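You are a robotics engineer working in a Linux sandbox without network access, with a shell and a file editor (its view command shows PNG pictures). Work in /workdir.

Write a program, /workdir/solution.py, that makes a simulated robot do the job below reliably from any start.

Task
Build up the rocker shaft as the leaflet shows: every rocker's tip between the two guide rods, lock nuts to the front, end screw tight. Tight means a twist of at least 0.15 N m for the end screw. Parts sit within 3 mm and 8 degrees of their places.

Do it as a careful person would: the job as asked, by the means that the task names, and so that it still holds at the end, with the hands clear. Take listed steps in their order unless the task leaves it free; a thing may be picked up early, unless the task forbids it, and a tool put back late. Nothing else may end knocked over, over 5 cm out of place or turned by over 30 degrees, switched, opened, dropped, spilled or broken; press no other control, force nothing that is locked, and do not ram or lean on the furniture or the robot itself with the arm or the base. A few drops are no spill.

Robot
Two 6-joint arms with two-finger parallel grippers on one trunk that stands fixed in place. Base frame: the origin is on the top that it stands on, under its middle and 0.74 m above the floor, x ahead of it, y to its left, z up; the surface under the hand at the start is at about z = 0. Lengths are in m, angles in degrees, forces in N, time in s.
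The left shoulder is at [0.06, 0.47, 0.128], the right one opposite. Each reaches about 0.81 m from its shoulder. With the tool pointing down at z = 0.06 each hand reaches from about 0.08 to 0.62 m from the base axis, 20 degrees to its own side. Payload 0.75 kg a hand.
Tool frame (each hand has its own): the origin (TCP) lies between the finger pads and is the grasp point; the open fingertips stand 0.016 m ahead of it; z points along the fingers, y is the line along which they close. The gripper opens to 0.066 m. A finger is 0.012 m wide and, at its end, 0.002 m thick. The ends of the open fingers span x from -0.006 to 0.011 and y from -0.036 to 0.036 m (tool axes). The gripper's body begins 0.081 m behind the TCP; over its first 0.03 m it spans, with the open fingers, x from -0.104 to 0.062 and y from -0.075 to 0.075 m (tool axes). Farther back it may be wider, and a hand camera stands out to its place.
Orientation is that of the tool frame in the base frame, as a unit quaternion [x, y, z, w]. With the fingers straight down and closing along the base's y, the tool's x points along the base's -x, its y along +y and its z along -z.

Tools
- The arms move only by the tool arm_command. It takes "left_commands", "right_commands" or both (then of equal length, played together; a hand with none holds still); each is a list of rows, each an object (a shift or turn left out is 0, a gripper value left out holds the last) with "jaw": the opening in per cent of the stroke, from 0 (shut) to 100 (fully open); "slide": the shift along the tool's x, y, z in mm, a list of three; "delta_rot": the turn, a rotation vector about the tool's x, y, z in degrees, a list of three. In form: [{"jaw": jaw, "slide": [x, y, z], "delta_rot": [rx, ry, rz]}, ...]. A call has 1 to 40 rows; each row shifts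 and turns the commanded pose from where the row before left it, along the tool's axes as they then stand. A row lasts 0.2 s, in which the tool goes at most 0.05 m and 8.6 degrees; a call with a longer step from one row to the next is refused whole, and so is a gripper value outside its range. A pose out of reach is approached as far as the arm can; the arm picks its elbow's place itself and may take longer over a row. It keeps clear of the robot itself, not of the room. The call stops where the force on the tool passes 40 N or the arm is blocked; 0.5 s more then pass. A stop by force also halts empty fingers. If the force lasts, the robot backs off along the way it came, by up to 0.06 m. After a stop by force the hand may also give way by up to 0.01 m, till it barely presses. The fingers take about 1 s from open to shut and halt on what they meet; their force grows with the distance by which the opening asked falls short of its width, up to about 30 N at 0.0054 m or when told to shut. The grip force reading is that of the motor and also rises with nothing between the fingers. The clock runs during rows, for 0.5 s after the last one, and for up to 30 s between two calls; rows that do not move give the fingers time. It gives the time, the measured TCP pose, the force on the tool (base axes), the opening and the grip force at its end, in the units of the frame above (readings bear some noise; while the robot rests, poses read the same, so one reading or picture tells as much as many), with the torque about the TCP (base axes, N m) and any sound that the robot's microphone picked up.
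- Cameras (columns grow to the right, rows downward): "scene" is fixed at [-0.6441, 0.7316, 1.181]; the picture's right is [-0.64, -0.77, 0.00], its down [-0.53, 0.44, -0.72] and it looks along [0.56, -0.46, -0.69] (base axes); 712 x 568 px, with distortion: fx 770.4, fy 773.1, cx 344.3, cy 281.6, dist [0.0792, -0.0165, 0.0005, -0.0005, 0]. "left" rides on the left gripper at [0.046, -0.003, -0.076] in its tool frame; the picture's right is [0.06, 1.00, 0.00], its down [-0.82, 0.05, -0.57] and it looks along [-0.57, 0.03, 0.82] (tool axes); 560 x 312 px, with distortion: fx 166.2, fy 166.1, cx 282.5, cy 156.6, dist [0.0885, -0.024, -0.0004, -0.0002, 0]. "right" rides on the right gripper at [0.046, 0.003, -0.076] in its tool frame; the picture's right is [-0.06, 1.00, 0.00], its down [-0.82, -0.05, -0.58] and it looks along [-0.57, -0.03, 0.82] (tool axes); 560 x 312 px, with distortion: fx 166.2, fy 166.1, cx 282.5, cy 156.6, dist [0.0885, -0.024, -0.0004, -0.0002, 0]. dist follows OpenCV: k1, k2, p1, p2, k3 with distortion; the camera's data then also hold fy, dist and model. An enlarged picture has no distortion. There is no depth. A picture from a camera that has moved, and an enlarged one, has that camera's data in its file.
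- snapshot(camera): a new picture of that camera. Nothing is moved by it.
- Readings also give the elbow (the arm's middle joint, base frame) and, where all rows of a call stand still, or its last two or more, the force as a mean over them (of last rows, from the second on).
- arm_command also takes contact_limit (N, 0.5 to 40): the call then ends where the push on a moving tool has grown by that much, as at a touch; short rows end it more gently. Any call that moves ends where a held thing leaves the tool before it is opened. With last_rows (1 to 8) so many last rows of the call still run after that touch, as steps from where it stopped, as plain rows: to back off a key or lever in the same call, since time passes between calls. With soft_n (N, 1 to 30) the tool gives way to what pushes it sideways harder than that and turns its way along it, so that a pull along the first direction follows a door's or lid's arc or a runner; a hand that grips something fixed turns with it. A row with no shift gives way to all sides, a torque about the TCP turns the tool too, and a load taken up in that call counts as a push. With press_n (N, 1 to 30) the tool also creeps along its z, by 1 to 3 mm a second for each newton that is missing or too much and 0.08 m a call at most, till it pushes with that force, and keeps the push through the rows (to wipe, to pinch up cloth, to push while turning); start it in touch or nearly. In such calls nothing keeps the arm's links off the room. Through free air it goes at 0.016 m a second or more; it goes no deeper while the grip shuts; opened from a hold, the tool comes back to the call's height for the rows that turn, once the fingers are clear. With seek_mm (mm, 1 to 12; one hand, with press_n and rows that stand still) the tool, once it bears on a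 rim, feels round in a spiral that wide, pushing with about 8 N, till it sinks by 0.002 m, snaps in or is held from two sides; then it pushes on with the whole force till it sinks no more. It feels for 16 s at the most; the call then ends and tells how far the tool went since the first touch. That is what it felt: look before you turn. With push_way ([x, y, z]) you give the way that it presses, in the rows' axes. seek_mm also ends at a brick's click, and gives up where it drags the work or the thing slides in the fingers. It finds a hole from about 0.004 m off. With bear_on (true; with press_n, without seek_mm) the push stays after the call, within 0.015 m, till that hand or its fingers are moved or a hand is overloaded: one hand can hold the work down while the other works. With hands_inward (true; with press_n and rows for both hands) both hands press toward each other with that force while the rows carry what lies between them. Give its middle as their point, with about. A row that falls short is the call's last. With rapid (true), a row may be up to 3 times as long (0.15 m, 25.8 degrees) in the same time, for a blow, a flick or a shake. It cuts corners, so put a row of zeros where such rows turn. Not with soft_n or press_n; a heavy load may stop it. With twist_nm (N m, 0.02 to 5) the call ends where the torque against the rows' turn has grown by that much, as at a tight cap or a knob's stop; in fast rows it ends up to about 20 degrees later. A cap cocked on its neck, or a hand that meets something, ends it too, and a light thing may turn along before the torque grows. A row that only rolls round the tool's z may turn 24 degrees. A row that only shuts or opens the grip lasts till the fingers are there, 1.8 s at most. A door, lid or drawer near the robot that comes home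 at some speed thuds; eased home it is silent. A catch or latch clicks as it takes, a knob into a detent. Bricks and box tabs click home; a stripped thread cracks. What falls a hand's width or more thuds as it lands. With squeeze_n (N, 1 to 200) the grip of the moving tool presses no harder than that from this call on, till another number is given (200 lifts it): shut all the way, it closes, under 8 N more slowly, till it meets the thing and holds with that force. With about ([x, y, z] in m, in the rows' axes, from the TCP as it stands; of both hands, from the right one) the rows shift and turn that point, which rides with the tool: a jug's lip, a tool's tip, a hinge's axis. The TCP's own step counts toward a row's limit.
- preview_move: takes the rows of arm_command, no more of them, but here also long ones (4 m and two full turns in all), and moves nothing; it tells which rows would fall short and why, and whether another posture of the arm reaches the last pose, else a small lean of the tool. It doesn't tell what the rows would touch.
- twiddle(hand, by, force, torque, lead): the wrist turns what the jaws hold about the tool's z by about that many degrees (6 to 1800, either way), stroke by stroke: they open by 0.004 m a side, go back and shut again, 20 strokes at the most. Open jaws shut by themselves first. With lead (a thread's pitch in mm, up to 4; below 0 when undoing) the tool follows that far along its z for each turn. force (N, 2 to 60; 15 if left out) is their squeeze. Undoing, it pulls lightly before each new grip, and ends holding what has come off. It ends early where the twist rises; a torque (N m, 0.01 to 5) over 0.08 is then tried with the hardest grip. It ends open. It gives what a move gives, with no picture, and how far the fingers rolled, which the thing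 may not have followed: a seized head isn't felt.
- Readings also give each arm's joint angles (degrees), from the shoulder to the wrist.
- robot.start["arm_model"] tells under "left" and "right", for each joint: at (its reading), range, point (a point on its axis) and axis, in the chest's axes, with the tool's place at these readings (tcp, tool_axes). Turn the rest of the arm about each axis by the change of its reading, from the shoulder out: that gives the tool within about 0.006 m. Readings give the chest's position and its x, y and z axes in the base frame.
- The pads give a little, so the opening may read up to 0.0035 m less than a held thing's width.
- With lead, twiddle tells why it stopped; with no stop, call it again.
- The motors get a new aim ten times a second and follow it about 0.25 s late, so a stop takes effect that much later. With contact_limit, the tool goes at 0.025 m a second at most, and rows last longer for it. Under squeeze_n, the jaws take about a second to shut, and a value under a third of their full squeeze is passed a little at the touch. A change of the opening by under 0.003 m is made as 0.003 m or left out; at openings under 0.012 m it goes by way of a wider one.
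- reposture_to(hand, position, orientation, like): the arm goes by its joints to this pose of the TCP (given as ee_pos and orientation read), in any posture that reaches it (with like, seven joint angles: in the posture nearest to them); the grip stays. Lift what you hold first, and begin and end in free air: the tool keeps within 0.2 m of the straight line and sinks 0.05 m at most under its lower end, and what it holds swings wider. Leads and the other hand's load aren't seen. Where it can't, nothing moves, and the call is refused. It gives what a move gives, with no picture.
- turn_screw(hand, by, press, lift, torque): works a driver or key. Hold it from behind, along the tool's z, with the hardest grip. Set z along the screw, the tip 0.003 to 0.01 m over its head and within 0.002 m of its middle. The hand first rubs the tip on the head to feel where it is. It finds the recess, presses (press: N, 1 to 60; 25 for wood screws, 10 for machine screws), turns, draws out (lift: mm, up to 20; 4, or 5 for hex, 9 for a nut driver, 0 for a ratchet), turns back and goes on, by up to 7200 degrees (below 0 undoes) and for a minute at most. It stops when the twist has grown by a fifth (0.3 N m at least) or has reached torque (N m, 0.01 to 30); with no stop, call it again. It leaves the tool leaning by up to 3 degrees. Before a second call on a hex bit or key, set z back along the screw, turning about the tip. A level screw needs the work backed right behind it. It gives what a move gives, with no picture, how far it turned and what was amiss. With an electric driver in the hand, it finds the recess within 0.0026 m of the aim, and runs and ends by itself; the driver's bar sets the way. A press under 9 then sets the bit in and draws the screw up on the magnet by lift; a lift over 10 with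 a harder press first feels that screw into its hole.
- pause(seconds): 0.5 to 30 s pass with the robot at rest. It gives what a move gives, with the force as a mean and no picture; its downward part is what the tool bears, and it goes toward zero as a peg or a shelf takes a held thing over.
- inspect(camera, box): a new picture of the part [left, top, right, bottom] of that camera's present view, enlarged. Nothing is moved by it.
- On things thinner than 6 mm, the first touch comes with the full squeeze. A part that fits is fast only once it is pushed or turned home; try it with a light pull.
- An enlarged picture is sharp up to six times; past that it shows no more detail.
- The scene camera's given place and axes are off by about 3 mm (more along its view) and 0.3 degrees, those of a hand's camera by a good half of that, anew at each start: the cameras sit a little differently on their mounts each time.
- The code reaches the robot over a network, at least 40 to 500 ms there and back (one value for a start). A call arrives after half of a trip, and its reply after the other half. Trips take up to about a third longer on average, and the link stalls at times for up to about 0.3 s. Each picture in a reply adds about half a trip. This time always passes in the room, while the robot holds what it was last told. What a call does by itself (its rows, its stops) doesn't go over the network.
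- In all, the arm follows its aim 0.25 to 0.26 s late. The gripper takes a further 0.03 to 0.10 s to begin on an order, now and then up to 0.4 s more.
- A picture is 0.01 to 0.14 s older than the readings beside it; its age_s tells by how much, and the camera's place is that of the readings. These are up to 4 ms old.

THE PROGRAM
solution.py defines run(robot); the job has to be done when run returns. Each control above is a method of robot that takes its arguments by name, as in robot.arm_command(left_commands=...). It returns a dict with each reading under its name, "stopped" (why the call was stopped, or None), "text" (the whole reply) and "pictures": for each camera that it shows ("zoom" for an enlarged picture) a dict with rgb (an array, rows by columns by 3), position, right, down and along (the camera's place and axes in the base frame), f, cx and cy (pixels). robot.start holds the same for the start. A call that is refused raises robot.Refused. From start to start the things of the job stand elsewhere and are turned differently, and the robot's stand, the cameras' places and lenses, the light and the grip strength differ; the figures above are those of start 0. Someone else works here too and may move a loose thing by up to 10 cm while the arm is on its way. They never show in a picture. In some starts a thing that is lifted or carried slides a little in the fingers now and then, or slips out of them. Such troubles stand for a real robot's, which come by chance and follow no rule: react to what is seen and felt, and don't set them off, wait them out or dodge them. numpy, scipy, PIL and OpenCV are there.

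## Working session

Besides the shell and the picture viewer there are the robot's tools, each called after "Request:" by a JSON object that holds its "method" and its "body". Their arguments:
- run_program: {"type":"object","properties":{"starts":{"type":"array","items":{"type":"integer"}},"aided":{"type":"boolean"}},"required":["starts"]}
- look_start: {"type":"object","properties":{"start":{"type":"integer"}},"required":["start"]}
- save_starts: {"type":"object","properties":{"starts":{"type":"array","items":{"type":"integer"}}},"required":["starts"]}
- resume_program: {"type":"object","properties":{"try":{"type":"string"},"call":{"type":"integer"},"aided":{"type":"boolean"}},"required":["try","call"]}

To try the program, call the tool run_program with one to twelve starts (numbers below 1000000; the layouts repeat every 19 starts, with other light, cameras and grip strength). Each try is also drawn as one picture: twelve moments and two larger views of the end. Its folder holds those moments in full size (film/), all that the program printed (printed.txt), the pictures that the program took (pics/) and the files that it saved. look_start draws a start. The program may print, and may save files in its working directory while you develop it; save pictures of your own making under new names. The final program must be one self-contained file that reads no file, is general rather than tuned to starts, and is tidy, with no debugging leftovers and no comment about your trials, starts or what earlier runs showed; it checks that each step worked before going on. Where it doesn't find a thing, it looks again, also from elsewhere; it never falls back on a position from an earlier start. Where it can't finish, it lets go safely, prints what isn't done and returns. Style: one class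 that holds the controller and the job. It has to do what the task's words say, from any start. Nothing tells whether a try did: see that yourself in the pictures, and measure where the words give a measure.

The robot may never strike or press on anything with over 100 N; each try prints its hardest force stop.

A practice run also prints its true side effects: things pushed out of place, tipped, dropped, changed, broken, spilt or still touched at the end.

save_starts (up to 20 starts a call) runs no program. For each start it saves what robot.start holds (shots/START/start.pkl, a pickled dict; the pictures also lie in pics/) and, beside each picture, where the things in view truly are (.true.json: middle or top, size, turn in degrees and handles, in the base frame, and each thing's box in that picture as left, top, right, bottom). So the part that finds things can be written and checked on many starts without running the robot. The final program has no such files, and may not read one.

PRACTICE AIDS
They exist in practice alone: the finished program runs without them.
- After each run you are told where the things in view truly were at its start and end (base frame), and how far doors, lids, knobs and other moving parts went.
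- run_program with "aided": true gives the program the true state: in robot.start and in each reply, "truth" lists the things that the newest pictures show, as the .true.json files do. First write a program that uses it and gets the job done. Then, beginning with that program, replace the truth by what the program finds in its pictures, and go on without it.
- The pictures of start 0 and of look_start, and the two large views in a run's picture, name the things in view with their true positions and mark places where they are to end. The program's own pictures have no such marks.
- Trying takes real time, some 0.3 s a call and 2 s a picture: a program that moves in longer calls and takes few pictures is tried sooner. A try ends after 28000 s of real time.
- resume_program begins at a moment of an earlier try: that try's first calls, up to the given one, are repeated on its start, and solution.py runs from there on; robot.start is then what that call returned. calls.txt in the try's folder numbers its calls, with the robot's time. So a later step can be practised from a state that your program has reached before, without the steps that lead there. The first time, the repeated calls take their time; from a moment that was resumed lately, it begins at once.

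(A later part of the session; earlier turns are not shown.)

```bash
cd /workdir; sed -n 1,260p dev/src/e_hand.py
```

```text
    # Planning.

    @staticmethod
    def grips(part, leans):
        """The tool's poses in the part's frame. A part that is upside down is best taken from far aside."""
        options, rest = [], part.lies or STANDING[part.kind]
        best_lean = 60 if part.toppled and not part.lies else 30
        for (point, heading, width, cost, *side_lean), lean in product(rest.grips, leans):
            R, slant = rest.R.T @ leaning(heading, lean, *side_lean), np.sin(np.radians(lean))
            point = np.r_[point[:2], max(point[2], 2.4 + 3.7 * abs(slant) - rest.height)] @ rest.R
            if not (part.kind == 'key' and part.lies and R[2, 2] < -0.72):     # its handle would be in the way
                options.append(Record(p=point - R @ (FINGERTIP - [3 * slant, 0, 0]), R=R, point=point, width=width,
                                      cost=cost + (abs(lean) - best_lean) ** 2 / 100 + 2 * (lean < 0)))
        return options

    @staticmethod
    def hooks(part, tip, leans):
        """Grips of no width that put a tip, given in tool axes, into a part's bore."""
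        return [Record(p=(part.form.height - 4) * UP - leaning(heading, lean) @ tip, R=leaning(heading, lean),
                       width=0, cost=(lean / 25) ** 2 + 2 * (lean < 0))
                for heading, lean in product(range(0, 360, 10), leans) if part.kind in ORDER and not part.lies]

    def grip_on(self, part):
        """The grip on a held part as it truly is."""
        return Record(p=-part.p @ part.R, R=part.R.T, width=self.opening(part.hand))

    @staticmethod
    def way_out(grip, part, R):
        """The direction in which the open hand leaves a part that is turned by R."""
        return -R @ grip.R[:, 2] if grip.width and (part.toppled or part.kind == 'key') else UP

    def posture(self, hand, grip, p, R, spare=1.5):
        """Joint readings for this grip on a part in the given pose, or None."""
        return self.reach(hand, p + R @ grip.p, R @ grip.R, spare)

    @staticmethod
    def strain(q):
        """A cost that grows as the wrist twists, the arm stretches and joints near their limits."""
        margins = np.minimum(q - JOINT_MIN, JOINT_MAX - q)
        return (q[3] / 45) ** 2 + (q[5] / 120) ** 2 + 3 * np.sum(np.maximum(1 - margins / [5, 10, 35, 10, 20, 15], 0) ** 2)

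    def access(self, hand, grip, part, p, R, slack=0.):
        """The widest opening with which the hand can come to a part in this pose and lift it, or None.

        With it comes a cost that grows as the hand's room gets scarce.
        """
        shifts = [self.way_out(grip, part, R) * way for way in (0, 20, HOVER)] + [(20 if part.mounted else HOVER) * UP]
        postures = [self.posture(hand, grip, p + shift, R, 1.2 - slack) for shift in shifts]
        if any(q is None for q in postures):
            return None
        for gap, cost in ((20, 0), (13, 1), (8, 5)) if grip.width else [(0, 0)]:
            opening = min(grip.width + gap, STROKE)
            if self.clearance(hand, postures[0], opening, [part]) > -slack:
                room = min(self.clearance(hand, q, opening, [part]) for q in postures[1:3])
                if room > -slack:
                    return Record(opening=opening, cost=cost + 0.6 * max(10 - room, 0))
        return None

    def plans(self, part, grips, place=None, hands=SIDE):
        """The ways in which a hand can take a part, where it is or at that place, the best first."""
        p, R = (place or part).p, (place or part).R
        plans, ready = [], []
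        for hand, grip in product(hands, grips):
            q = self.posture(hand, grip, p, R, 1.2)
            if q is not None:
                failed = sum(max(1 - np.linalg.norm(q - tried) / 40, 0) for tried in part.spurned)
                plans.append(Record(part=part, hand=hand, grip=grip, q=q,
                                    cost=grip.cost + self.strain(q) + 2 * (SIDE[hand] * p[1] < 0) + 8 * failed))
        for plan in sorted(plans, key=cost_of):
            while ready and ready[0].cost <= plan.cost:
                yield ready.pop(0)
            access = self.access(plan.hand, plan.grip, part, p, R)
            if access:
                plan.opening, plan.cost = access.opening, plan.cost + access.cost
                ready = sorted(ready + [plan], key=cost_of)
        yield from ready

    def on_shaft(self, z):
        return self.jig.p + z * UP

    def next_height(self):
        if len(self.stack) >= ORDER.index('cap'):
            return CAP_SEAT
        return SEAT + sum(part.form.height for part in self.stack)

    def lift_aim(self, lift, z, back=0.):
        """The lifting hand's aim with its fingertips' upper corners at that height."""
        R = self.jig.R @ leaning(lift.skew - 90 * lift.side, np.interp(z, (SEAT, LIFT_TOP), lift.leans))
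        corner = self.on_shaft(z) + self.jig.R[:, 1] * lift.under - R[:, 2] * [1, 1, 0] * back / np.hypot(*R[:2, 2])
        return aim_at(corner - R @ TIP_CORNER, R, TIP_CORNER, CENTRED)

    def plan_lift(self, hand, kind):
        """How this hand can carry a part down the shaft on its fingertips, or None.

        From the free side the fingers fork round the shaft or reach under a rocker's tail.
        From between the rods they can only reach under a rocker's tip.
        """
        side = SIDE[hand] * np.sign(self.jig.R[1, 1])
        if kind not in ROCKERS and side < 0:
            return None
        under, opening = (0, 21) if kind not in ROCKERS else (20, 4) if side > 0 else (-31, 4)
        lifts = []
        for gap, skew, leans in product((18, 45), (0, 8, -8), product((44, 50, 56), (50, 56, 62))):
            lift = Record(hand=hand, side=side, under=under, opening=opening, skew=skew, leans=leans,
                          bottom=min(self.next_height() + gap, LIFT_TOP))
            places = [(LIFT_TOP, LIFT_BACK), *product(np.linspace(LIFT_TOP, lift.bottom, 7), [0]), (lift.bottom, LIFT_BACK)]
            postures = [self.reach_aim(hand, self.lift_aim(lift, *place), 1.5) for place in places]
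            if all(q is not None for q in postures) and np.abs(np.diff(postures, axis=0)).max() < 35:
                lifts.append((gap / 3 + abs(skew) / 4 + max(map(self.strain, postures)), lift, postures))
        return next((lift for _, lift, postures in sorted(lifts, key=lambda option: option[0])
                     if all(self.clearance(hand, q, opening + 3 * (not under)) > -0.5 for q in postures[::-1])), None)

    def can_thread(self, hand):
        """A part that would fall far down the shaft needs the other hand to carry it down."""
        return self.next_height() > THREADED - SHORT_FALL or self.lifts[OTHER[hand]] is not None

    def seat_on_shaft(self, hand, grip, part):
        """The turn, and the lowest height, at which this grip can bring a part onto the shaft."""
        if not self.can_thread(hand) or not 12 < lean_of(grip.R) < 46:
            return None
        if part.kind in ROUND:
            turns = [turn(2, -SIDE[hand] * (90 + swing) - yaw_of(grip.R)) for swing in (0, 15, -15, 30, 45, 60)]
        else:
            turns = [self.jig.R @ turn(2, -90)]
        for R in turns:
            if self.posture(hand, grip, self.on_shaft(SHAFT_TOP + HOVER), R) is not None:
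                for z in np.maximum(THREADED + np.array([0, 5, 10]), self.next_height()):
                    q = self.posture(hand, grip, self.on_shaft(z), R)
                    if q is not None and self.clearance(hand, q, grip.width + 8, [part, *self.stack[-1:]]) > 0:
                        return Record(R=R, z=z)
        return None

    def delivers(self, hand, grip, part):
        """Whether this grip can bring a part to where it has to go; for the key that is the block."""
        if part.kind == 'screw':
            return 15 < lean_of(grip.R) < 48 and self.screw_turns(hand, grip)
        if part.kind == 'key':
            return grip.R[2, 2] < -0.4 and self.home_turns(hand, grip)
        return not part.toppled and self.seat_on_shaft(hand, grip, part)

    def direct_plan(self, part, place=None):
        """A plan that takes a part straight to its place, from where it is or from that place, or None."""
        leans = ALL_LEANS if part.kind not in ORDER else () if part.toppled else THREADING_LEANS
        return next((plan for plan in self.plans(part, self.grips(part, leans), place)
                     if self.delivers(plan.hand, plan.grip, part)), None)

    @staticmethod
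    def landing(grip, part):
        """The turn and the height in which a grip leaves a part on the table.

        A toppled part is turned as far toward upright as the table lets the hand go, and drops
        the rest of the way. The screw and the key can only lie.
        """
        if part.kind not in ORDER:
            goal = LYING[part.kind][0].R
        elif part.toppled:
            goal = turn(0, 0 if part.lies and grip.R[2, 2] < 0 else 180)
        else:
            return np.eye(3), 0.
        axis, hand = np.cross(UP, goal @ grip.R[:, 2]), hand_points(grip.width + 20)
        for tilt in range(0, 120, 3):
            R = from_rotvec(axis * tilt / (np.linalg.norm(axis) + 1e-9)) @ goal
            height = 2 - (part.form.corners @ R[2]).min()
            if (height + (grip.p + hand @ grip.R.T) @ R[2] > np.interp(hand[:, 2], [-81, 0], [11, 2.5])).all():
                break
        return R, height

    def free_places(self, hand, grip, part):
        """Places where this grip can put a part down, those handy for threading first."""
        spots = np.array(list(product(range(120, 480, 25), range(-350, 351, 25), [8.])))
        rooms = self.distance(spots, [body for body in self.bodies if body is not part])
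        handy = self.jig.p * [0, 1, 0] + [290, SIDE[hand] * (170 if self.can_thread(hand) else -130), 0]
        (rest, height), places = self.landing(grip, part), []
        size = max(part.form.solids[0].size, 0.65 * part.form.height)
        for (spot, room), yaw in product(zip(spots * [1, 1, 0], rooms), range(-180, 180, 30)):
            R = self.jig.R @ turn(2, yaw - 90) @ rest
            p = spot + height * UP - R[:, 2] * [1, 1, 0] * part.form.height / 2
            q = self.posture(hand, grip, p, R, 4) if room > size + 22 else None
            if q is not None:
                awkward = -room / 15 if part.toppled else (part.kind not in ROUND) * (yaw / 60) ** 2
                places.append(Record(p=p, R=R, cost=self.strain(q) + np.linalg.norm(spot - handy) / 60 + awkward))
        for place in sorted(places, key=cost_of)[:300 if part.kind not in ORDER else 80]:
            access = self.access(hand, grip, part, place.p, place.R)
            if access and access.cost < (6 if part.toppled else 2):
                place.opening = access.opening
                yield place

    def staging_place(self, hand, grip, part):
        """A free place where this grip can put a part down so that a better one can take it up."""
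        for place in self.free_places(hand, grip, part):
            plan = self.direct_plan(part, place)
            if plan and plan.cost < (DETOUR if part.kind in ORDER else AWKWARD) - 4:
                return place
        return None

    def choose(self, parts):
        """The best plan to take any of these parts, or None."""
        best = min(filter(None, map(self.direct_plan, parts)), key=cost_of, default=None)
        if best and (best.cost < DETOUR or best.part.kind not in ORDER):
            return best
        plans = [plan for part in parts for plan in islice(self.plans(part, self.grips(part, ALL_LEANS)), 4)]
        for plan in sorted(plans, key=cost_of):
            if best and best.cost < plan.cost + DETOUR:
                break
            if any(self.free_places(plan.hand, plan.grip, plan.part)):
                return plan
        return best

    def raking_plan(self, part, hooks, hands=SIDE):
        """A plan to draw a part toward the middle of a hand's reach by one of these hooks, or None."""
        others = [body for body in self.bodies if body is not part and body.hand is None]
        ways = [length * turn(2, angle)[:, 0] for length in (40, 70, 100, 130) for angle in range(0, 360, 15)]
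        for plan in islice(self.plans(part, hooks, hands=hands), 6):
            toward = np.array([260, SIDE[plan.hand] * 170, 0]) - part.p
            for plan.way in sorted(ways, key=lambda way: np.linalg.norm(toward - way)):
                spots = part.p + np.linspace(0, plan.way, 6)[1:]
                room = self.distance(np.r_[[part.p], spots] + 8 * UP, others)
                if (np.linalg.norm(toward - plan.way) < np.linalg.norm(toward) - 20
                        and room.min() >= min(part.form.solids[0].size + 8, room[0] - 1)
                        and all(self.access(plan.hand, plan.grip, part, p, part.R) for p in spots)):
                    return plan
        return None

    def can_rake(self, part):
        return self.raking_plan(part, self.hooks(part, FINGERTIP, ALL_LEANS))

    # Handling.

    @staticmethod
    def aim_for(part, p, R, point=np.zeros(3), weights=SQUARELY):
        """The aim that gives the held part this pose; point is the part's point that matters."""
        return aim_at(p - R @ part.R.T @ part.p, R @ part.R.T, part.p + part.R @ point, weights)

    def reach_aim(self, hand, aim, spare=0.):
        return self.reach(hand, aim.p, aim.R, spare)

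    def sees(self, view, body, landmarks=()):
        return any(found is body for found in self.track(view, [body, *landmarks])[0])

    def close_up(self, hand, part):
        p, R = self.pose(part)
        return self.look_at(hand, p + R[:, 2] * part.form.height / 2, 30 + part.form.height / 3)

    def see_held(self, part, landmarks=()):
        """Measures how a part sits in the fingers."""
        if not self.sees(self.close_up(part.hand, part), part, landmarks):
            raise self.Failed(f'the {part.kind} is not where the hand took it')

    def approach(self, plan):
        """Brings a hand to its grip, after looking whether the part is still there and the hand still has room."""
        hand, grip, part = plan.hand, plan.grip, plan.part
        support = [] if part.kind in ORDER or part.lies else self.stack[-2:] if part.mounted else [self.the('block')]

        def aim(way):
            return aim_at(part.p + part.R @ grip.p + way * self.way_out(grip, part, part.R), part.R @ grip.R)

        def look():
            if not (self.knows(part) and (self.sees(self.close_up(hand, part), part, support) or self.held(hand))):
                if not part.mounted:
```

```bash
cd /workdir; sed -n 260,500p dev/src/e_hand.py
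```

```text
                if not part.mounted:
                    self.lose(support[0] if support else part)
                raise self.Failed(f'the {part.kind} is no longer where it was')

        part.spurned.append(plan.q)
        self.take_turn(hand)
        self.travel(hand, self.reach_aim(hand, aim(HOVER)), plan.opening)
        if not part.mounted:
            self.update(self.look_at(hand, part.p, 75))
        look()
        access = self.access(hand, grip, part, part.p, part.R, 1.2)
        if not access or access.opening < plan.opening or self.misfit(hand, aim(HOVER)) > 20:
            part.spurned.pop()
            raise self.Failed(f'the {part.kind} needs another grip')
        self.slide(hand, aim(14))
        look()
        self.settle(hand, aim(14), 1.5)
        self.slide(hand, aim(0.5), 6)
        self.settle(hand, aim(0), 1.5, 5 if grip.width else 2, False)

    def pick(self, plan):
        hand, grip, part = plan.hand, plan.grip, plan.part
        self.approach(plan)
        self.set_jaws(hand, 0, squeeze_n=200)
        if not 0.6 * grip.width - 1.5 < self.opening(hand) < grip.width + 5:
            self.set_jaws(hand, plan.opening)
            self.shift(hand, self.way_out(grip, part, part.R) * HOVER)
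            raise self.Failed(f'the fingers did not catch the {part.kind}')
        if part.kind in ROCKERS and not part.lies:          # the jaws swing it round till its flanks lie against them
            skew = wrap(2 * yaw_of(grip.R)) / 2
            part.R = part.R @ turn(2, skew - np.clip(skew, -FLANK, FLANK))
        p, R = self.tool(hand)
        rise, part.mounted = 20 if part.mounted else HOVER, False
        part.came_from, part.spurned = Record(p=part.p, R=part.R, opening=plan.opening), []
        part.hand, part.p, part.R = hand, (part.p - p) @ R, R.T @ part.R
        part.p[1] -= (part.p + part.R @ grip.point)[1]
        self.doubt(part, IN_HAND)
        self.shift(hand, rise * UP, 10 if part.kind in ORDER else 5)
        self.see_held(part)

    def rake(self, part):
        """Draws a part that no grip reaches well nearer by its bore, with the shut fingertips or else with the key."""
        def with_key(hand, grip):
            hooks = self.hooks(part, (5 * UP - grip.p) @ grip.R, lean_of(grip.R) - np.arange(15, 51, 5))
            return self.raking_plan(part, hooks, [hand])

        plan = self.can_rake(part)
        if not plan and part.kind in ORDER:
            key = self.key_in_block()
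            grips = [grip for grip in self.grips(key, (-45, -35, -25)) if abs(grip.R[2, 1]) < 0.1]
            fetch = next((plan for plan in self.plans(key, grips)
                          if self.home_turns(plan.hand, plan.grip) and with_key(plan.hand, plan.grip)), None)
            if fetch:
                self.pick(fetch)
                plan = with_key(key.hand, self.grip_on(key))
        if not plan:
            self.lose(part)
            raise self.Failed(f'the {part.kind} is out of reach')
        self.approach(plan)
        self.shift(plan.hand, plan.way, 4)
        self.shift(plan.hand, HOVER * UP)
        part.p = part.p + plan.way
        self.lose(part)

    def let_go(self, part, opening):
        hand = part.hand
        part.p, part.R = self.pose(part)
        part.hand = None
        self.set_jaws(hand, opening)

    def put_down(self, part):
        """Stands a held part on the table, where a good grip can take it up again if there is such a place."""
        hand, grip = part.hand, self.grip_on(part)
        place = self.staging_place(hand, grip, part) or next(self.free_places(hand, grip, part), part.came_from)

        def aim(height):
            return self.aim_for(part, place.p + height * UP, place.R)

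        self.travel(hand, self.reach_aim(hand, aim(HOVER)))
        self.track(self.close_up(hand, part), [part])
        self.slide(hand, aim(8))
        self.settle(hand, aim(6), 2)
        self.slide(hand, aim(-1.5), 4, False)
        if part.toppled and part.kind in ORDER and abs(place.R[2, 2]) < 0.6:
            self.set_jaws(hand, 0, squeeze_n=2)
            self.shift(hand, -8 * self.tool(hand)[1][:, 2] * [1, 1, 0] - 3 * UP, 3)     # a drag helps it over
        self.let_go(part, place.opening)
        self.shift(hand, self.way_out(grip, part, part.R) * HOVER)
        if part.toppled or part.kind not in ORDER:
            self.fallen.add(part.kind)
            self.lose(part)
        else:
            part.p, part.R = part.p * [1, 1, 0], turn(2, yaw_of(part.R))
            self.doubt(part, [3, 3] + ON_TABLE[2:])
            self.update(self.look_at(hand, part.p, 60))

    def align(self, part, R, height, tolerance):
        """Brings the held part to that height over the shaft, going by what the hand's camera shows."""
        for _ in range(4):
            self.see_held(part, [self.jig])
            aim = self.aim_for(part, self.on_shaft(SHAFT_TOP + height), R, weights=CENTRED)
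            if self.misfit(part.hand, aim) < tolerance:
                return
            self.settle(part.hand, aim, 0.8 * tolerance, 3)

    def thread(self, part, seat):
        """Slides the held part onto the shaft as far as the hand can go."""
        hand = part.hand

        def aim(z):
            return self.aim_for(part, self.on_shaft(z), seat.R)

        def height():
            return self.pose(part)[0][2]

        self.travel(hand, self.reach_aim(hand, aim(SHAFT_TOP + 22)))
        self.align(part, seat.R, 22, 4)
        self.slide(hand, aim(SHAFT_TOP + 6))
        self.align(part, seat.R, 6, 0.9)
        for _ in range(3):
            if height() > SHAFT_TOP - 2.5:
                self.nudge(hand, aim(SHAFT_TOP - 6), False)
        if height() > SHAFT_TOP - 2.5:
            raise self.Failed(f'the {part.kind} did not go onto the shaft')
        self.set_jaws(hand, 0, squeeze_n=LIGHT_GRIP)
        for _ in range(7):
            if height() > seat.z + 2.5:
                self.nudge(hand, aim(max(height() - 9, seat.z)), False)
        if height() > seat.z + 5:
            raise self.Failed(f'the {part.kind} stuck on the shaft')

    def reach_under(self, lift):
        """Brings the lifting hand's fingertips in under the part that the other hand holds."""
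        hand = lift.hand
        self.travel(hand, self.reach_aim(hand, self.lift_aim(lift, LIFT_TOP, LIFT_BACK)), lift.opening)
        for back, tolerance in ((14, 1.2), (0, 1.5)):
            self.sight_jig(lift, LIFT_TOP + 15)
            self.slide(hand, self.lift_aim(lift, LIFT_TOP, back), 6)
            self.settle(hand, self.lift_aim(lift, LIFT_TOP, back), tolerance, 3)

    def sight_jig(self, lift, z):
        self.track(self.look_at(lift.hand, self.on_shaft(z), 50), [self.jig])

    def carry_down(self, lift):
        """Lowers the lifting hand along the shaft and draws it out from under its load."""
        hand = lift.hand
        stops = np.linspace(LIFT_TOP, lift.bottom, int((LIFT_TOP - lift.bottom) / 55) + 2)
        for high, low in zip(stops, stops[1:]):
            if high < LIFT_TOP:
                self.sight_jig(lift, high)
            way = [self.reach_aim(hand, self.lift_aim(lift, z), -0.8) for z in np.linspace(high, low, 7)[1:]]
            if any(q is None for q in way) or not self.glide(hand, way, 12, False):
                break
        self.slide(hand, self.lift_aim(lift, self.tool(hand)[0][2] + (self.tool(hand)[1] @ TIP_CORNER)[2], LIFT_BACK), 6)

    def fetch(self, kind):
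        """Gets a part of this kind into a hand, by a grip that can bring it to its place."""
        for _ in range(8):
            part = next(filter(None, map(self.held, SIDE)), None)
            if part is None:
                parts = self.search(f'the {kind}', lambda: self.loose(kind))
                plan = self.choose(parts)
                if plan and (plan.cost < AWKWARD or not self.can_rake(plan.part)):
                    self.pick(plan)
                else:
                    self.rake(plan.part if plan else max(parts, key=lambda part: part.p[0]))
            elif part.kind != kind:
                self.put_key_back()
            elif self.delivers(part.hand, self.grip_on(part), part):
                return part
            else:
                self.put_down(part)
        raise self.Failed(f'no grip on the {kind} reaches its place')

    def slid_home(self, kind):
        """Takes a part that slipped out right over the shaft into the stack if it is plainly seen there."""
        if self.lost_at is None or np.linalg.norm((self.lost_at - self.jig.p)[:2]) > 25:
            return False
        part = self.new_body(kind, self.on_shaft(self.next_height()), yaw_of(self.jig.R) - 90)
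        part.mounted = True
        self.bodies.append(part)
        if self.seated(part, (0, 0, 25, -25), 0.7):
            self.stack.append(part)
            self.lost_at = None
            return True
        self.forget(part)
        return False

    def mount(self, number):
        """Puts the leaflet's part of that number onto the shaft."""
        kind = ORDER[number - 1]
        if len(self.stack) == number or self.slid_home(kind):
            return
        self.lifts = {hand: self.plan_lift(hand, kind) for hand in SIDE}
        part = self.fetch(kind)
        seat = self.seat_on_shaft(part.hand, self.grip_on(part), part)
        hand = part.hand
        lift = self.next_height() <= THREADED - SHORT_FALL and self.lifts[OTHER[hand]]
        self.thread(part, seat)
        if lift:
            self.reach_under(lift)
        self.let_go(part, self.opening(hand) + 9)
        part.mounted, part.p, part.R = True, self.on_shaft(self.next_height()), seat.R
        self.stack.append(part)
        self.shift(hand, (SHAFT_TOP + 45 - self.tool(hand)[0][2]) * UP)
        if lift:
            self.carry_down(lift)
        self.witness = lift.hand if lift else hand

    def seated(self, part, headings, least=0.):
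        """Looks whether a part sits on its seat, with more than the least agreement.

        The hands take turns to look, from these headings; None is from where the witness is.
        """
        seat, R = part.p[2], part.R
        for heading in headings:
            if heading is not None:
                hand, axes = OTHER[self.witness], leaning(heading + SIDE[self.witness] * 90, 50)
                q, self.witness = self.reach(hand, self.on_shaft(seat + 35) - axes @ (FINGERTIP + 75 * UP), axes), hand
                if q is None:
                    continue
                self.take_turn(hand)
                self.travel(hand, q, STROKE)
            self.doubt(part, [0.2, 0.2, 2, 0.2, 0.2, 3])
            view = self.look_at(self.witness, part.p + part.form.height * UP, 50)
            seen = self.sees(view, part, [self.jig]) and abs(part.p[2] - seat) < 3 and self.agreement(view, part) > least
            part.p = self.on_shaft(seat)
            if seen:
                part.state = self.jig.state                 # from now on it is one with the jig
                return True
            part.R = R
        return False

    def check_seat(self):
        part = self.stack[-1]
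        if part.state is not self.jig.state and not self.seated(part, (None, 0, 25, -25)):
            raise self.Failed(f'the {part.kind} is not on its seat')
```

```bash
cd /workdir; cat dev/src/f_screw.py
```

```text
    # The end screw and its key.

    def insert(self, thing, seat, R, depth):
        """Lowers the held screw or key so deep into the hole in the seat's top.

        Both are dark, so their ends are measured from higher up, where they stand clear. The
        last millimetre is felt: the end rests lightly on the rim and is nudged till it sinks.
        """
        hand, end = thing.hand, min(solid.low[2] for solid in thing.form.solids) * UP
        landmarks = [seat] + [part for part in self.stack[-3:] if part is not seat]

        def mouth():
            return seat.p + seat.form.height * UP

        def tip():
            p, axes = self.pose(thing)
            return p + axes @ end

        def aim(height, aside=0.):
            return self.aim_for(thing, mouth() + height * UP + aside - end, R, end, CENTRED)

        self.take_turn(hand)
        self.travel(hand, self.reach_aim(hand, aim(16)))
        if seat.kind == 'block' and not self.sees(self.look_at(hand, mouth(), 70), seat):
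            self.lose(seat)
            raise self.Failed('the block is no longer where it was')
        for _ in range(4):
            self.see_held(thing, landmarks)
            self.track(self.look_at(hand, mouth() + 8 * UP, 20), [thing] + landmarks)
            self.nudge(hand, aim(7))
            self.settle(hand, aim(3), 1.3, 4)
            self.track(self.look_at(hand, mouth(), 20), landmarks)
            self.nudge(hand, aim(-1.5), False)
            aside = np.zeros(3)
            for count in range(10):
                if tip()[2] < mouth()[2] - 3.2:
                    break
                if count == 2:
                    self.track(self.look_at(hand, mouth(), 20), landmarks)
                    self.touches(thing, tip(), seat, mouth()[2] - 0.3)
                aside = np.clip(0.5 * aside + 0.3 * (mouth() - tip()) * [1, 1, 0], -2.5, 2.5)
                self.nudge(hand, aim(-4, aside), False)
            self.see_held(thing, landmarks)
            if tip()[2] < mouth()[2] - 2.5 and np.linalg.norm((tip() - mouth())[:2]) < 3:
                break
            self.shift(hand, (mouth()[2] + 16 - tip()[2]) * UP, 4)
        else:
            raise self.Failed(f'the {thing.kind} did not go into its hole')
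        if depth > 7:
            self.set_jaws(hand, 0, squeeze_n=LIGHT_GRIP)
        with suppress(self.Failed):                         # it may drop home by itself
            for height in np.linspace(-4, -depth, int(depth / 8) + 2)[1:]:
                self.nudge(hand, aim(height), False)

    def turns(self, hand, grip, low, high, yaws=range(-180, 180, 3), spare=1.5):
        """Those of the yaws in which this grip can lower a thing from high to low, the best first."""
        options = []
        for yaw in yaws:
            postures = [self.posture(hand, grip, p, turn(2, yaw), spare) for p in (low, high)]
            if all(q is not None for q in postures):
                options.append((self.strain(postures[1]), yaw))
        return [yaw for _, yaw in sorted(options)]

    def handiest(self, thing, leans, turns):
        """The plan to take a thing up that leaves the hand a good choice of turns where it has to go."""
        plans = [plan for lean in leans for plan in islice(self.plans(thing, self.grips(thing, [lean])), 3)]
        choices = [(min(len(turns(plan.hand, plan.grip)), 16), plan) for plan in plans]
        return self.first(plan for count, plan in sorted(choices, key=lambda choice: choice[1].cost - choice[0]) if count)

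    def screw_turns(self, hand, grip):
        return self.turns(hand, grip, self.on_shaft(SCREW_DROPPED), self.on_shaft(CAP_TOP + SCREW_LENGTH + 16))

    def set_screw(self):
        """Takes the screw from the block, or from where it fell, and stands it in the shaft's end."""
        screw = self.needed('screw')
        if screw.mounted:
            return
        if screw.lies:
            screw = self.fetch('screw')
        elif not screw.hand:
            self.pick(self.handiest(screw, (22, 28, 34, 40), self.screw_turns))
        hand = screw.hand
        self.insert(screw, self.stack[-1], turn(2, self.first(self.screw_turns(hand, self.grip_on(screw)))), 10)
        self.leave_standing(screw, self.on_shaft(SCREW_DROPPED), 26)
        self.shift(hand, 12 * UP - 20 * self.tool(hand)[1][:, 2])

    def leave_standing(self, thing, p, opening):
        """Lets go of the screw or the key, which then stands at p in its hole."""
        self.let_go(thing, opening)
        thing.p, thing.R, thing.lies, thing.toppled = p, turn(2, yaw_of(thing.R)), None, False
        thing.mounted = p[2] > SHAFT_TOP
        self.doubt(thing, [1, 1, 1.5, 2, 2, 5])

    def dropped_in(self, thing):
        """Whether the screw or the key, which has left the fingers, stands in its hole on the shaft."""
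        hand, p = thing.hand, self.pose(thing)[0]
        if thing.kind in ORDER or np.linalg.norm((p - self.jig.p)[:2]) > 10 or not self.the('screw'):
            return False
        z = SCREW_DROPPED if thing.kind == 'screw' else self.the('screw').p[2] + SCREW_HEAD - 5
        self.leave_standing(thing, self.on_shaft(z), 36)
        return self.sees(self.close_up(hand, thing), thing)

    def needed(self, kind):
        return self.search(f'the {kind}', lambda: self.the(kind))

    def first(self, options):
        for option in options:
            return option
        raise self.Failed('no grip reaches both places')

    def upright(self, point, depth):
        """The free hand that stands most upright over a point, and its axes, with the point so deep between the tips."""
        options = []
        for hand, lean, swing in product(SIDE, range(0, 34, 2), range(-60, 45, 10)):
            R = leaning(SIDE[hand] * (90 + swing), -lean)
            postures = [self.reach(hand, point + rise * UP - R[:, 2] * (FINGERTIP[2] - depth), R, 1.5) for rise in (-6, 30)]
            if all(q is not None for q in postures) and not self.held(hand):
                options.append((lean ** 2 / 60 + self.strain(postures[0]), hand, R @ turn(2, SIDE[hand] * postures[0][5])))
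        return self.first(sorted(options, key=lambda option: option[0]))[1:]

    @staticmethod
    def aim_along(point, R, depth):
        """The aim that has the point on the last joint's axis, so deep between the fingertips."""
        inside = (FINGERTIP[2] - depth) * UP
        return aim_at(point - R @ inside, R, inside, CENTRED * [1, 1, 2.5, 1, 1, 0.5])

    def over_screw(self, screw):
        """Brings the hand that will twirl the screw over it; gives that hand and its axes."""
        hand, R = self.upright(screw.p + SCREW_HEAD * UP, 4)
        R = R @ turn(2, -STROKE_ANGLE / 2)
        self.take_turn(hand)
        self.travel(hand, self.reach_aim(hand, self.aim_along(screw.p + (SCREW_HEAD + 16) * UP, R, 4)), 28)
        self.gauge_screw(screw, hand)
        return hand, R

    def gauge_screw(self, screw, hand):
        """Measures how high the screw stands, and turns its model to the corners of its socket."""
        screw.p = self.on_shaft(screw.p[2])
        self.doubt(screw, [0.2, 0.2, 1.5, 0.1, 0.1, 0.1])
        if not self.sees(self.look_at(hand, screw.p, 26), screw, self.stack[-3:]):
            raise self.Failed('the screw is not in the shaft')
        view = self.look_at(hand, screw.p + SCREW_HEAD * UP, 10)
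        self.track(view, [screw, self.stack[-1]])
        rings = [level(circle(radius, corners=96), SCREW_HEAD - 0.4) + screw.p for radius in np.linspace(2.7, 3.5, 6)]
        shades = sample(view.smooth, self.project(view, np.array(rings))).sum((0, 2))
        screw.R = turn(2, -np.degrees(np.angle(-np.fft.fft(shades)[6])) / 6)

    def twirl(self, screw, hand, R, angles):
        """Turns the screw's head between the fingertips by each angle, and then looks at it."""
        aim = self.aim_along(screw.p + SCREW_HEAD * UP, R, np.clip(screw.p[2] + SCREW_HEAD - CAP_TOP - 3.5, 5, 8))
        self.slide(hand, aim, 5)
        self.settle(hand, aim, 1)
        for angle in angles:
            self.set_jaws(hand, 0, squeeze_n=10)
            whole = self.opening(hand) > 8 and self.roll(hand, angle)
            self.set_jaws(hand, 21)
            if not whole:
                break
            screw.p = screw.p - angle / 360 * SCREW_PITCH * UP
            self.roll(hand, -angle)
        self.set_jaws(hand, 28)
        self.shift(hand, 16 * UP, 5)
        self.glide(hand, [self.reach_aim(hand, self.aim_along(screw.p + (SCREW_HEAD + 16) * UP, R, 4), -0.8)])
        self.gauge_screw(screw, hand)

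    def run_screw_down(self):
        """Turns the screw in with the fingers till its head is nearly on the cap."""
        screw = self.the('screw')
        hand, R = self.over_screw(screw)
        for _ in range(10):
            before = screw.p[2]
            strokes = min(int((before - CAP_TOP - 1.2) / SCREW_PITCH * 360 / STROKE_ANGLE), 4)
            if strokes < 1:
                return
            self.twirl(screw, hand, R, [STROKE_ANGLE] * strokes)
            if before - 0.2 * strokes < screw.p[2] < CAP_TOP + 3:
                return
        if screw.p[2] > CAP_TOP + 4.5:
            raise self.Failed('the screw does not run down')

    def key_turns(self, hand, grip, **options):
        top = self.the('screw').p + SCREW_HEAD * UP
        return self.turns(hand, grip, top - 5 * UP, top + 16 * UP, **options)

    def line_up_socket(self, hand, grip):
        """Backs the screw off till its socket stands so that this grip can bring the key into it."""
        screw = self.the('screw')
        for _ in range(8):
            yaws = np.array(self.key_turns(hand, grip))
            middle = np.degrees(np.angle(np.exp(1j * np.radians(yaws)).sum()))
            if abs(wrap(6 * (yaw_of(screw.R) - middle))) / 6 < 1.5 * len(yaws) - 8:
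                return
            twirling, R = self.over_screw(screw)
            self.twirl(screw, twirling, R, [(yaw_of(screw.R) - middle) % 60 - 60])

    def set_key(self):
        """Takes the key from the block and stands it in the screw's socket."""
        screw, key = self.the('screw'), self.key_in_block()
        if key.mounted:
            return
        if not key.hand:
            plan = self.handiest(key, (-35, -40, -45), self.key_turns)
            self.line_up_socket(plan.hand, plan.grip)
            self.pick(plan)
        hand, grip = key.hand, self.grip_on(key)
        if not self.key_turns(hand, grip, yaws=yaw_of(screw.R) + np.arange(0, 360, 60), spare=0.5):
            self.line_up_socket(hand, grip)
        yaw = self.first(self.key_turns(hand, grip, yaws=yaw_of(screw.R) + np.arange(0, 360, 60), spare=0.5))
        self.insert(key, screw, turn(2, yaw), 6)
        self.leave_standing(key, self.pose(key)[0], 36)
        self.shift(hand, 25 * UP - 20 * self.tool(hand)[1][:, 2], 6)

    def find_standing_key(self, key, hand):
        """Measures the key where it stands in the screw."""
        view, yaw, scores = self.close_up(hand, key), yaw_of(key.R), {}
        key.p = self.on_shaft(key.p[2])
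        for more in range(-36, 37, 6):
            key.R = turn(2, yaw + more)
            edges = self.edges(view, key)
            scores[more] = self.match(view, edges, 6 / edges.pixel)[0]
        key.R = turn(2, yaw + max(scores, key=scores.get))
        self.doubt(key, [0.4, 0.4, 1.5, 2.5, 2.5, 6])
        if not self.sees(view, key, self.stack[-2:]):
            raise self.Failed('the key is not in the screw')

    def across(self, key, hand, R, height):
        """The aim with the fingers on both sides of the key's handle and the most room to turn it."""
        y = np.cross(R[:, 2], key.R[:, 0])
        aims = [self.aim_along(key.p + key.R @ HANDLE + height * UP, np.c_[np.cross(side, R[:, 2]), side, R[:, 2]], 7)
                for side in (y / np.linalg.norm(y), -y / np.linalg.norm(y))]
        postures = [self.reach_aim(hand, aim, -0.8) for aim in aims]
        return self.first(aim for _, aim in sorted(((-SIDE[hand] * q[5], aim) for q, aim in zip(postures, aims)
                                                    if q is not None), key=lambda option: option[0]))

    def twist(self, hand):
        """The torque against a clockwise turn of the last joint, with that joint's friction."""
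        return -np.dot(self.reply[hand + '_torque'], self.read_pose(hand)[1][:, 2])

    def tighten(self):
        """Turns the key by its handle, which lies loosely between the fingers, till the twist has risen."""
        key = self.the('key')
        hand, R = self.upright(key.p + key.R @ HANDLE, 7)
        self.take_turn(hand)
        for _ in range(6):
            self.travel(hand, self.reach_aim(hand, self.across(key, hand, R, 30), -0.8), 44)
            self.find_standing_key(key, hand)
            self.travel(hand, self.reach_aim(hand, self.across(key, hand, R, 25), -0.8))
            aim = self.across(key, hand, R, 0)
            self.slide(hand, aim, 5)
            self.settle(hand, aim, 1)
            self.set_jaws(hand, 22, squeeze_n=200)
            start = self.joints(hand)[5]
            while SIDE[hand] * self.joints(hand)[5] > -155 and self.roll(hand, 12) and self.twist(hand) < TIGHT:
                pass
            tight = self.twist(hand) >= TIGHT
            key.R = turn(2, -max(abs(self.joints(hand)[5] - start) - 20, 0)) @ key.R
            self.set_jaws(hand, 44)
            self.shift(hand, 30 * UP)
            self.find_standing_key(key, hand)
            if tight:
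                return
        raise self.Failed('the screw did not come tight')

    def home_turns(self, hand, grip):
        """The yaws in which this grip can put the key back into the block as it stood."""
        bottom = self.needed('block').p + IN_BLOCK['key']
        yaws = yaw_of(self.key_home) + np.array([0, 180, 10, -10, 190, 170, 20, -20, 200, 160])
        return [yaw for yaw in yaws if self.turns(hand, grip, bottom, bottom + 46 * UP, [yaw], 3)
                and self.clearance(hand, self.posture(hand, grip, bottom, turn(2, yaw)), 36, [self.the('key')]) > 0]

    def put_key_back(self):
        """Brings the key to its hole in the block, from the screw or from where it fell."""
        key = self.needed('key')
        if key.lies:
            key = self.fetch('key')
        elif key.mounted:
            self.pick(self.first(plan for plan in self.plans(key, self.grips(key, range(0, -56, -5)))
                                 if len(self.home_turns(plan.hand, plan.grip)) > 2))
        elif not key.hand:
            return
        hand, block = key.hand, self.needed('block')
        self.insert(key, block, turn(2, self.first(self.home_turns(hand, self.grip_on(key)))), 30)
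        self.leave_standing(key, block.p + IN_BLOCK['key'], 36)
        self.shift(hand, -HOVER * self.tool(hand)[1][:, 2], 6)
        if not self.sees(self.close_up(hand, key), key, [block]):
            self.fallen.add('key')
            self.lose(key)
            raise self.Failed('the key is not in the block')

    def key_in_block(self):
        """The key; if it has fallen, it is first stood in the block again."""
        if self.needed('key').lies:
            self.put_key_back()
        return self.needed('key')
```

```bash
cd /workdir; tail -n 60 runs/040_start100/printed.txt | cut -c1-220; cat dev/hook.py; cat dev/off.py
```

```text
# ---- debug build only ----
import pickle, sys, time, traceback, zlib, base64
np.set_printoptions(suppress=True, linewidth=220, precision=2)


class Counter:
    def __init__(s, robot):
        s._robot = robot; s.start = robot.start; s.Refused = robot.Refused; s.n = 0; s.truth = robot.start.get('truth'); s.calls = []; s.moves = []; s.zooms = 0
    def __getattr__(s, name):
        def call(**kw):
            r = getattr(s._robot, name)(**kw); s.n += 1; s.zooms += name == 'inspect'
            s.calls.append((s.n, name, kw, {k: v for k, v in r.items() if k not in ('pictures', 'truth')}))
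            if r.get('truth'): s.truth = r['truth']
            extra = [l for l in r['text'].split('\n') if l.strip() and not l.startswith(('left_', 'right_', 'chest', 'time_s', 'left joints', 'right joints'))]
            if name not in ('inspect', 'snapshot') and (r.get('stopped') or extra) and s.loud: print(f'   [{s.n} {name}]', r.get('stopped') or '', ' | '.join(extra)[:400])
            return r
        return call
    loud = True


class Debug(ShaftBuilder):
    def __init__(s, robot):
        super().__init__(Counter(robot)); s.shots = []; s.views = []; s.states = {}
    def log(s, *a):
        print(f"[{s.robot.n} t={s.reply['time_s']:.0f} v{len(s.views)}]", *a)
    def dump(s):
        d = {k: v for k, v in s.__dict__.items() if k not in ('robot', 'shots', 'views', 'states')}
        d['reply'] = {k: v for k, v in s.reply.items() if k not in ('pictures', 'truth')}
        class P(pickle.Pickler):
            def persistent_id(_, o):
                for k, f in SHAPES.items():
                    if o is f: return k
                if isinstance(o, np.ndarray) and o.ndim == 3 and o.dtype == np.uint8: return 'rgb'
        import io; f = io.BytesIO(); P(f).dump(d); return zlib.compress(f.getvalue())
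    def load(s, blob):
        import io
        class U(pickle.Unpickler):
            def persistent_load(_, k): return np.zeros((312, 560, 3), np.uint8) if k == 'rgb' else SHAPES[k]
        s.__dict__.update(U(io.BytesIO(zlib.decompress(blob))).load()); s.__dict__.setdefault('fallen', set())
        for x in s.bodies: x.__dict__.setdefault('lies', None); x.__dict__.setdefault('toppled', False)
    def mark(s, tag=''):
        s.states[s.robot.n] = s.dump(); s.log('MARK', tag)
    def new_view(s, hand, picture):
        f = sys._getframe(1); names = []
        while f and len(names) < 2:
            if f.f_code.co_name not in ('photograph', 'look_at', 'new_view'): names.append(f.f_code.co_name)
            f = f.f_back
        blob = s.dump(); name = 'states%d.bin' % (len(s.shots) // 100)
        with open(name, 'ab') as f: at = f.tell(); f.write(blob)
        s.shots.append(dict(n=s.robot.n, hand=hand, blob=(name, at, len(blob)), where='<'.join(names), truth=s.robot.truth,
                            picture={**picture, 'rgb': None}, zoom=s.robot.zooms - 1))
        v = super().new_view(hand, picture); s.views.append(None); return v
    def stat(s, hand):
        r = s.reply; return f"F={r[hand + '_ft_force']} T={r[hand + '_torque']} w={r[hand + '_gripper_width'] * 1000:.1f} g={r[hand + '_gripper_force']}"
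    def err(s, hand, aim): return s.pose_error(hand, aim) / aim.weights
    def settle(s, hand, aim, *a, **k):
        n, e0 = s.robot.n, s.err(hand, aim); super().settle(hand, aim, *a, **k)
        if s.verbose and s.robot.n > n: s.log(' settle', e0, '->', s.err(hand, aim), s.robot.n - n, 'moves')
    def slide(s, hand, aim, *a, **k):
        super().slide(hand, aim, *a, **k)
        if s.verbose: s.log(' slide', aim.p, 'err', s.err(hand, aim), s.stat(hand))
    def set_jaws(s, hand, opening, **k):
        super().set_jaws(hand, opening, **k)
        if s.verbose: s.log(' jaws', opening, s.stat(hand))
    def track(s, view, bodies=None):
        found, gone = super().track(view, bodies)
        if s.verbose and bodies:
            for x in bodies:
                if x.kind != 'jig' and not (x.mounted and x.state is s.jig.state):
                    p, R = s.pose(x)
                    s.log(' track', x.kind, 'GONE' if any(x is g for g in gone) else 'ok' if any(x is g for g in found) else 'unseen', 'p', p, 'axis', np.degrees(R[:2, 2]), 'yaw %.1f' % yaw_of(R), 'agree %.2f' % s.agreement(view, x), 'inhand' * (x.hand is not None), x.p if x.hand else '', 'jig', s.jig.p[:2])
        return found, gone
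    def approach(s, plan):
        part = plan.part
        s.log('PICK' if plan.grip.width else 'RAKE %s' % plan.way, part.kind, part.p[:2], 'yaw %.0f' % yaw_of(part.R), plan.hand, 'cost %.1f' % plan.cost, plan.opening, 'lean %.0f head %.0f' % (np.degrees(np.arcsin(plan.grip.R[2, 0])), yaw_of(plan.grip.R)), plan.q)
        return super().approach(plan)
    def persist(s, step, *a):
        s.mark(step.__name__ + ' ' + ' '.join(map(str, a))); return super().persist(step, *a)
    def recover(s):
        s.log('MISHAP', sys.exc_info()[1], [f.name for f in traceback.extract_tb(sys.exc_info()[2])][1:]); return super().recover()
    def lose(s, body):
        s.log('LOSE', body.kind, s.pose(body)[0]); return super().lose(body)
    def keep(s, body, *a):
        s.log('NEW', body.kind, body.p, round(yaw_of(body.R)), 'LYING %.0f' % np.degrees(np.arccos(body.R[2, 2])) if body.lies else ''); return super().keep(body, *a)
    def upside_down(s, view, part):
        r = super().upside_down(view, part); s.log('FACE', part.kind, 'upside down' if r else r); return r
    def let_go(s, part, opening):
        if part.toppled: s.log('LAND', part.kind, s.pose(part)[0], 'z axis', s.pose(part)[1][:, 2], 'tool lean %.0f' % lean_of(s.tool(part.hand)[1]))
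        return super().let_go(part, opening)
    def reach_under(s, lift):
        s.log('LIFT', lift); return super().reach_under(lift)
    def match(s, *a, **k):
        r = super().match(*a, **k); s.score = r[0]; return r
    def roll(s, hand, angle):
        ok = super().roll(hand, angle)
        if abs(angle) == 12: s.log(' roll J6 %.1f twist %.2f w %.1f' % (s.joints(hand)[5], s.twist(hand), s.opening(hand)))
        return ok
    def gauge_screw(s, screw, hand):
        super().gauge_screw(screw, hand); s.log('GAUGE z %.2f yaw %.1f' % (screw.p[2], yaw_of(screw.R) % 60), s.true('end screw'))
    def put_down(s, part):
        s.log('PUT DOWN'); return super().put_down(part)
    def glide(s, hand, way, *a, **k):
        q0 = s.joints(hand); ok = super().glide(hand, way, *a, **k); q = s.joints(hand)
        s.robot.moves.append((hand, s.arms[hand].command, q, way[-1], (way[-2] if len(way) > 1 else q0), ok, any(x.hand == hand for x in s.bodies), sys._getframe(1).f_code.co_name)); return ok
    def nudge(s, hand, aim, learn=True):
        super().nudge(hand, aim, learn)
        if s.verbose and sys._getframe(1).f_code.co_name != 'settle': s.log(' nudge z %.1f' % (aim.p + aim.R @ aim.point)[2], 'err', s.err(hand, aim), s.stat(hand))
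    verbose = True
    def scene(s, name, point, half=60):
        if 'scam' not in s.__dict__: s.scam = {k: v for k, v in (s.robot.start.get('pictures', {}).get('scene') or s.robot.snapshot(camera='scene')['pictures']['scene']).items() if k != 'rgb'}
        c = s.scam; v = np.array([c['right'], c['down'], c['along']]) @ (np.array(point) / 1000 - c['position'])
        u = v[:2] / v[2] * c['f'] + [c['cx'], c['cy']]
        p = s.robot.inspect(camera='scene', box=[int(x) for x in (u[0] - half, u[1] - half * .8, u[0] + half, u[1] + half * .8)])['pictures']['zoom']
        cv2.imwrite(name + '.png', p['rgb'][:, :, ::-1])
    def true(s, *names):
        return [(t['name'][-5:], (np.array(t['centre']) * 1000).tolist(), t['yaw'], t['tilt']) for t in s.robot.truth or [] if t['name'] in names]
    def save(s):
        s.states[s.robot.n] = s.dump()
        pickle.dump(dict(shots=s.shots, states=s.states, calls=s.robot.calls, moves=s.robot.moves, start={k: v for k, v in s.robot.start.items() if k != 'pictures'}), open('rec.pkl', 'wb'))


def run(robot):
    if 'RESUME' in globals():
        b = Debug.__new__(Debug); b.robot = Counter(robot); b.shots = []; b.views = []; b.states = {}
        b.load(base64.b85decode(RESUME[1])); b.robot.n = RESUME[0]; b.__dict__.pop('verbose', 0)
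    else:
        b = Debug(robot)
    try:
        main(b)
    except Exception:
        traceback.print_exc(file=sys.stdout)
    b.save()
    print('\n' * 1500)
# offline helpers
import sys,glob,pickle,json,time
import numpy as np,cv2
np.set_printoptions(suppress=True,linewidth=200,precision=2)
src=''.join(open(f).read() for f in sorted(glob.glob('/workdir/dev/src/*.py')))
exec(compile(src,'sol','exec'))
TRUTH=json.load(open('/workdir/dev/truth.json'))
KIND={'thrust collar':'collar','exhaust rocker':'exhaust','intake rocker':'intake','shaft pedestal':'pedestal','spacer sleeve':'sleeve','shaft end cap':'cap','end screw':'screw'}
def true_parts(ts):
    out=[]
    for t in ts:
        k=KIND.get(t['name'])
        if k in(None,'screw'): continue
        off={'exhaust':(6,-1),'intake':(6,-1),'pedestal':(0,6)}.get(k,(0,0));c=np.array(t['centre'])*1000-turn(2,t['yaw'])@[*off,0];c[2]=0
        out.append((k,c,t['yaw']))
    return out
def builder(i):
    return ShaftBuilder(Record(start=pickle.load(open(f'/workdir/shots/{i}/start.pkl','rb'))))
def oldview(b,run,name,hand):
    d=pickle.load(open(f'/workdir/runs/{run}/{name}.pkl','rb'));p=d['cam'];p['rgb']=cv2.imread(f'/workdir/runs/{run}/{name}.png')[:,:,::-1]
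    if 'dist' in p:
        K=np.array([[p['f'],0,p['cx']],[0,p['fy'],p['cy']],[0,0,1]]);K2=K.copy();K2[1,1]=p['f'];p['rgb']=cv2.undistort(p['rgb'].copy(),K,p['dist'],None,K2)
    b.reply=d['r'];v=b.new_view(hand,p);v.name=name;return v
def overlay(b,v,bodies=None,k=1,text=''):
    im=cv2.resize(v.rgb[:,:,::-1].astype(np.uint8),None,fx=k,fy=k,interpolation=cv2.INTER_CUBIC)
    for body in (b.bodies if bodies is None else bodies):
        e=b.edges(v,body,True)
        for u in e.pixels: cv2.circle(im,tuple(np.round(((u+.5)*k-.5)*16).astype(int)),10,(0,255,0),-1,cv2.LINE_AA,4)
    cv2.putText(im,getattr(v,'name','')+' '+text,(3,14),0,0.5,(0,255,255));return im
def sheet(ims,cols,out='/workdir/v/a.png',scale=1):
    ims=list(ims)
    while len(ims)%cols: ims.append(ims[0]*0)
    im=np.vstack([np.hstack(ims[k:k+cols]) for k in range(0,len(ims),cols)])
    cv2.imwrite(out,im if scale==1 else cv2.resize(im,None,fx=scale,fy=scale,interpolation=cv2.INTER_AREA))
exec(compile(open('/workdir/dev/hook.py').read(),'hook','exec'))
class Rec:
    def __init__(s,run):
        d=glob.glob(f'/workdir/runs/{run}') or glob.glob(f'/workdir/runs/{run}*') ; assert len(d)==1,d
        s.dir=d[0];s.__dict__.update(pickle.load(open(s.dir+'/rec.pkl','rb')))
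        s.files=sorted(glob.glob(s.dir+'/pics/*_zoom.png'),key=lambda f:int(f.split('/')[-1].split('_')[0]))
    def blob(s,k):
        sh=s.shots[k]
        if 'state' in sh: return sh['state']
        name,at,n=sh['blob'];f=open(s.dir+'/'+name,'rb');f.seek(at);return f.read(n)
    def at(s,blob):
        b=Debug.__new__(Debug);b.robot=Record(n=0,truth=None);b.shots=[];b.views=[];b.states={};b.load(blob);return b
    def view(s,k,b=None):
        sh=s.shots[k]
        if b is None: b=s.at(s.blob(k))
        else: b.reply=s.at(s.blob(k)).reply
        p=dict(sh['picture']);p['rgb']=cv2.imdecode(p['rgb'],1) if p['rgb'] is not None else cv2.imread(s.files[sh['zoom']])[:,:,::-1]
        v=ShaftBuilder.new_view(b,sh['hand'],p);v.name=f"{k}:{sh['n']} {sh['where']}";return b,v
    def after(s,k):
        """view k with the state as it was at the next picture"""
        b,v=s.view(k)
        b2=s.at(s.blob(k+1) if k+1<len(s.shots) else s.states[max(s.states)]);b2.reply=b.reply
        return b2,v
```

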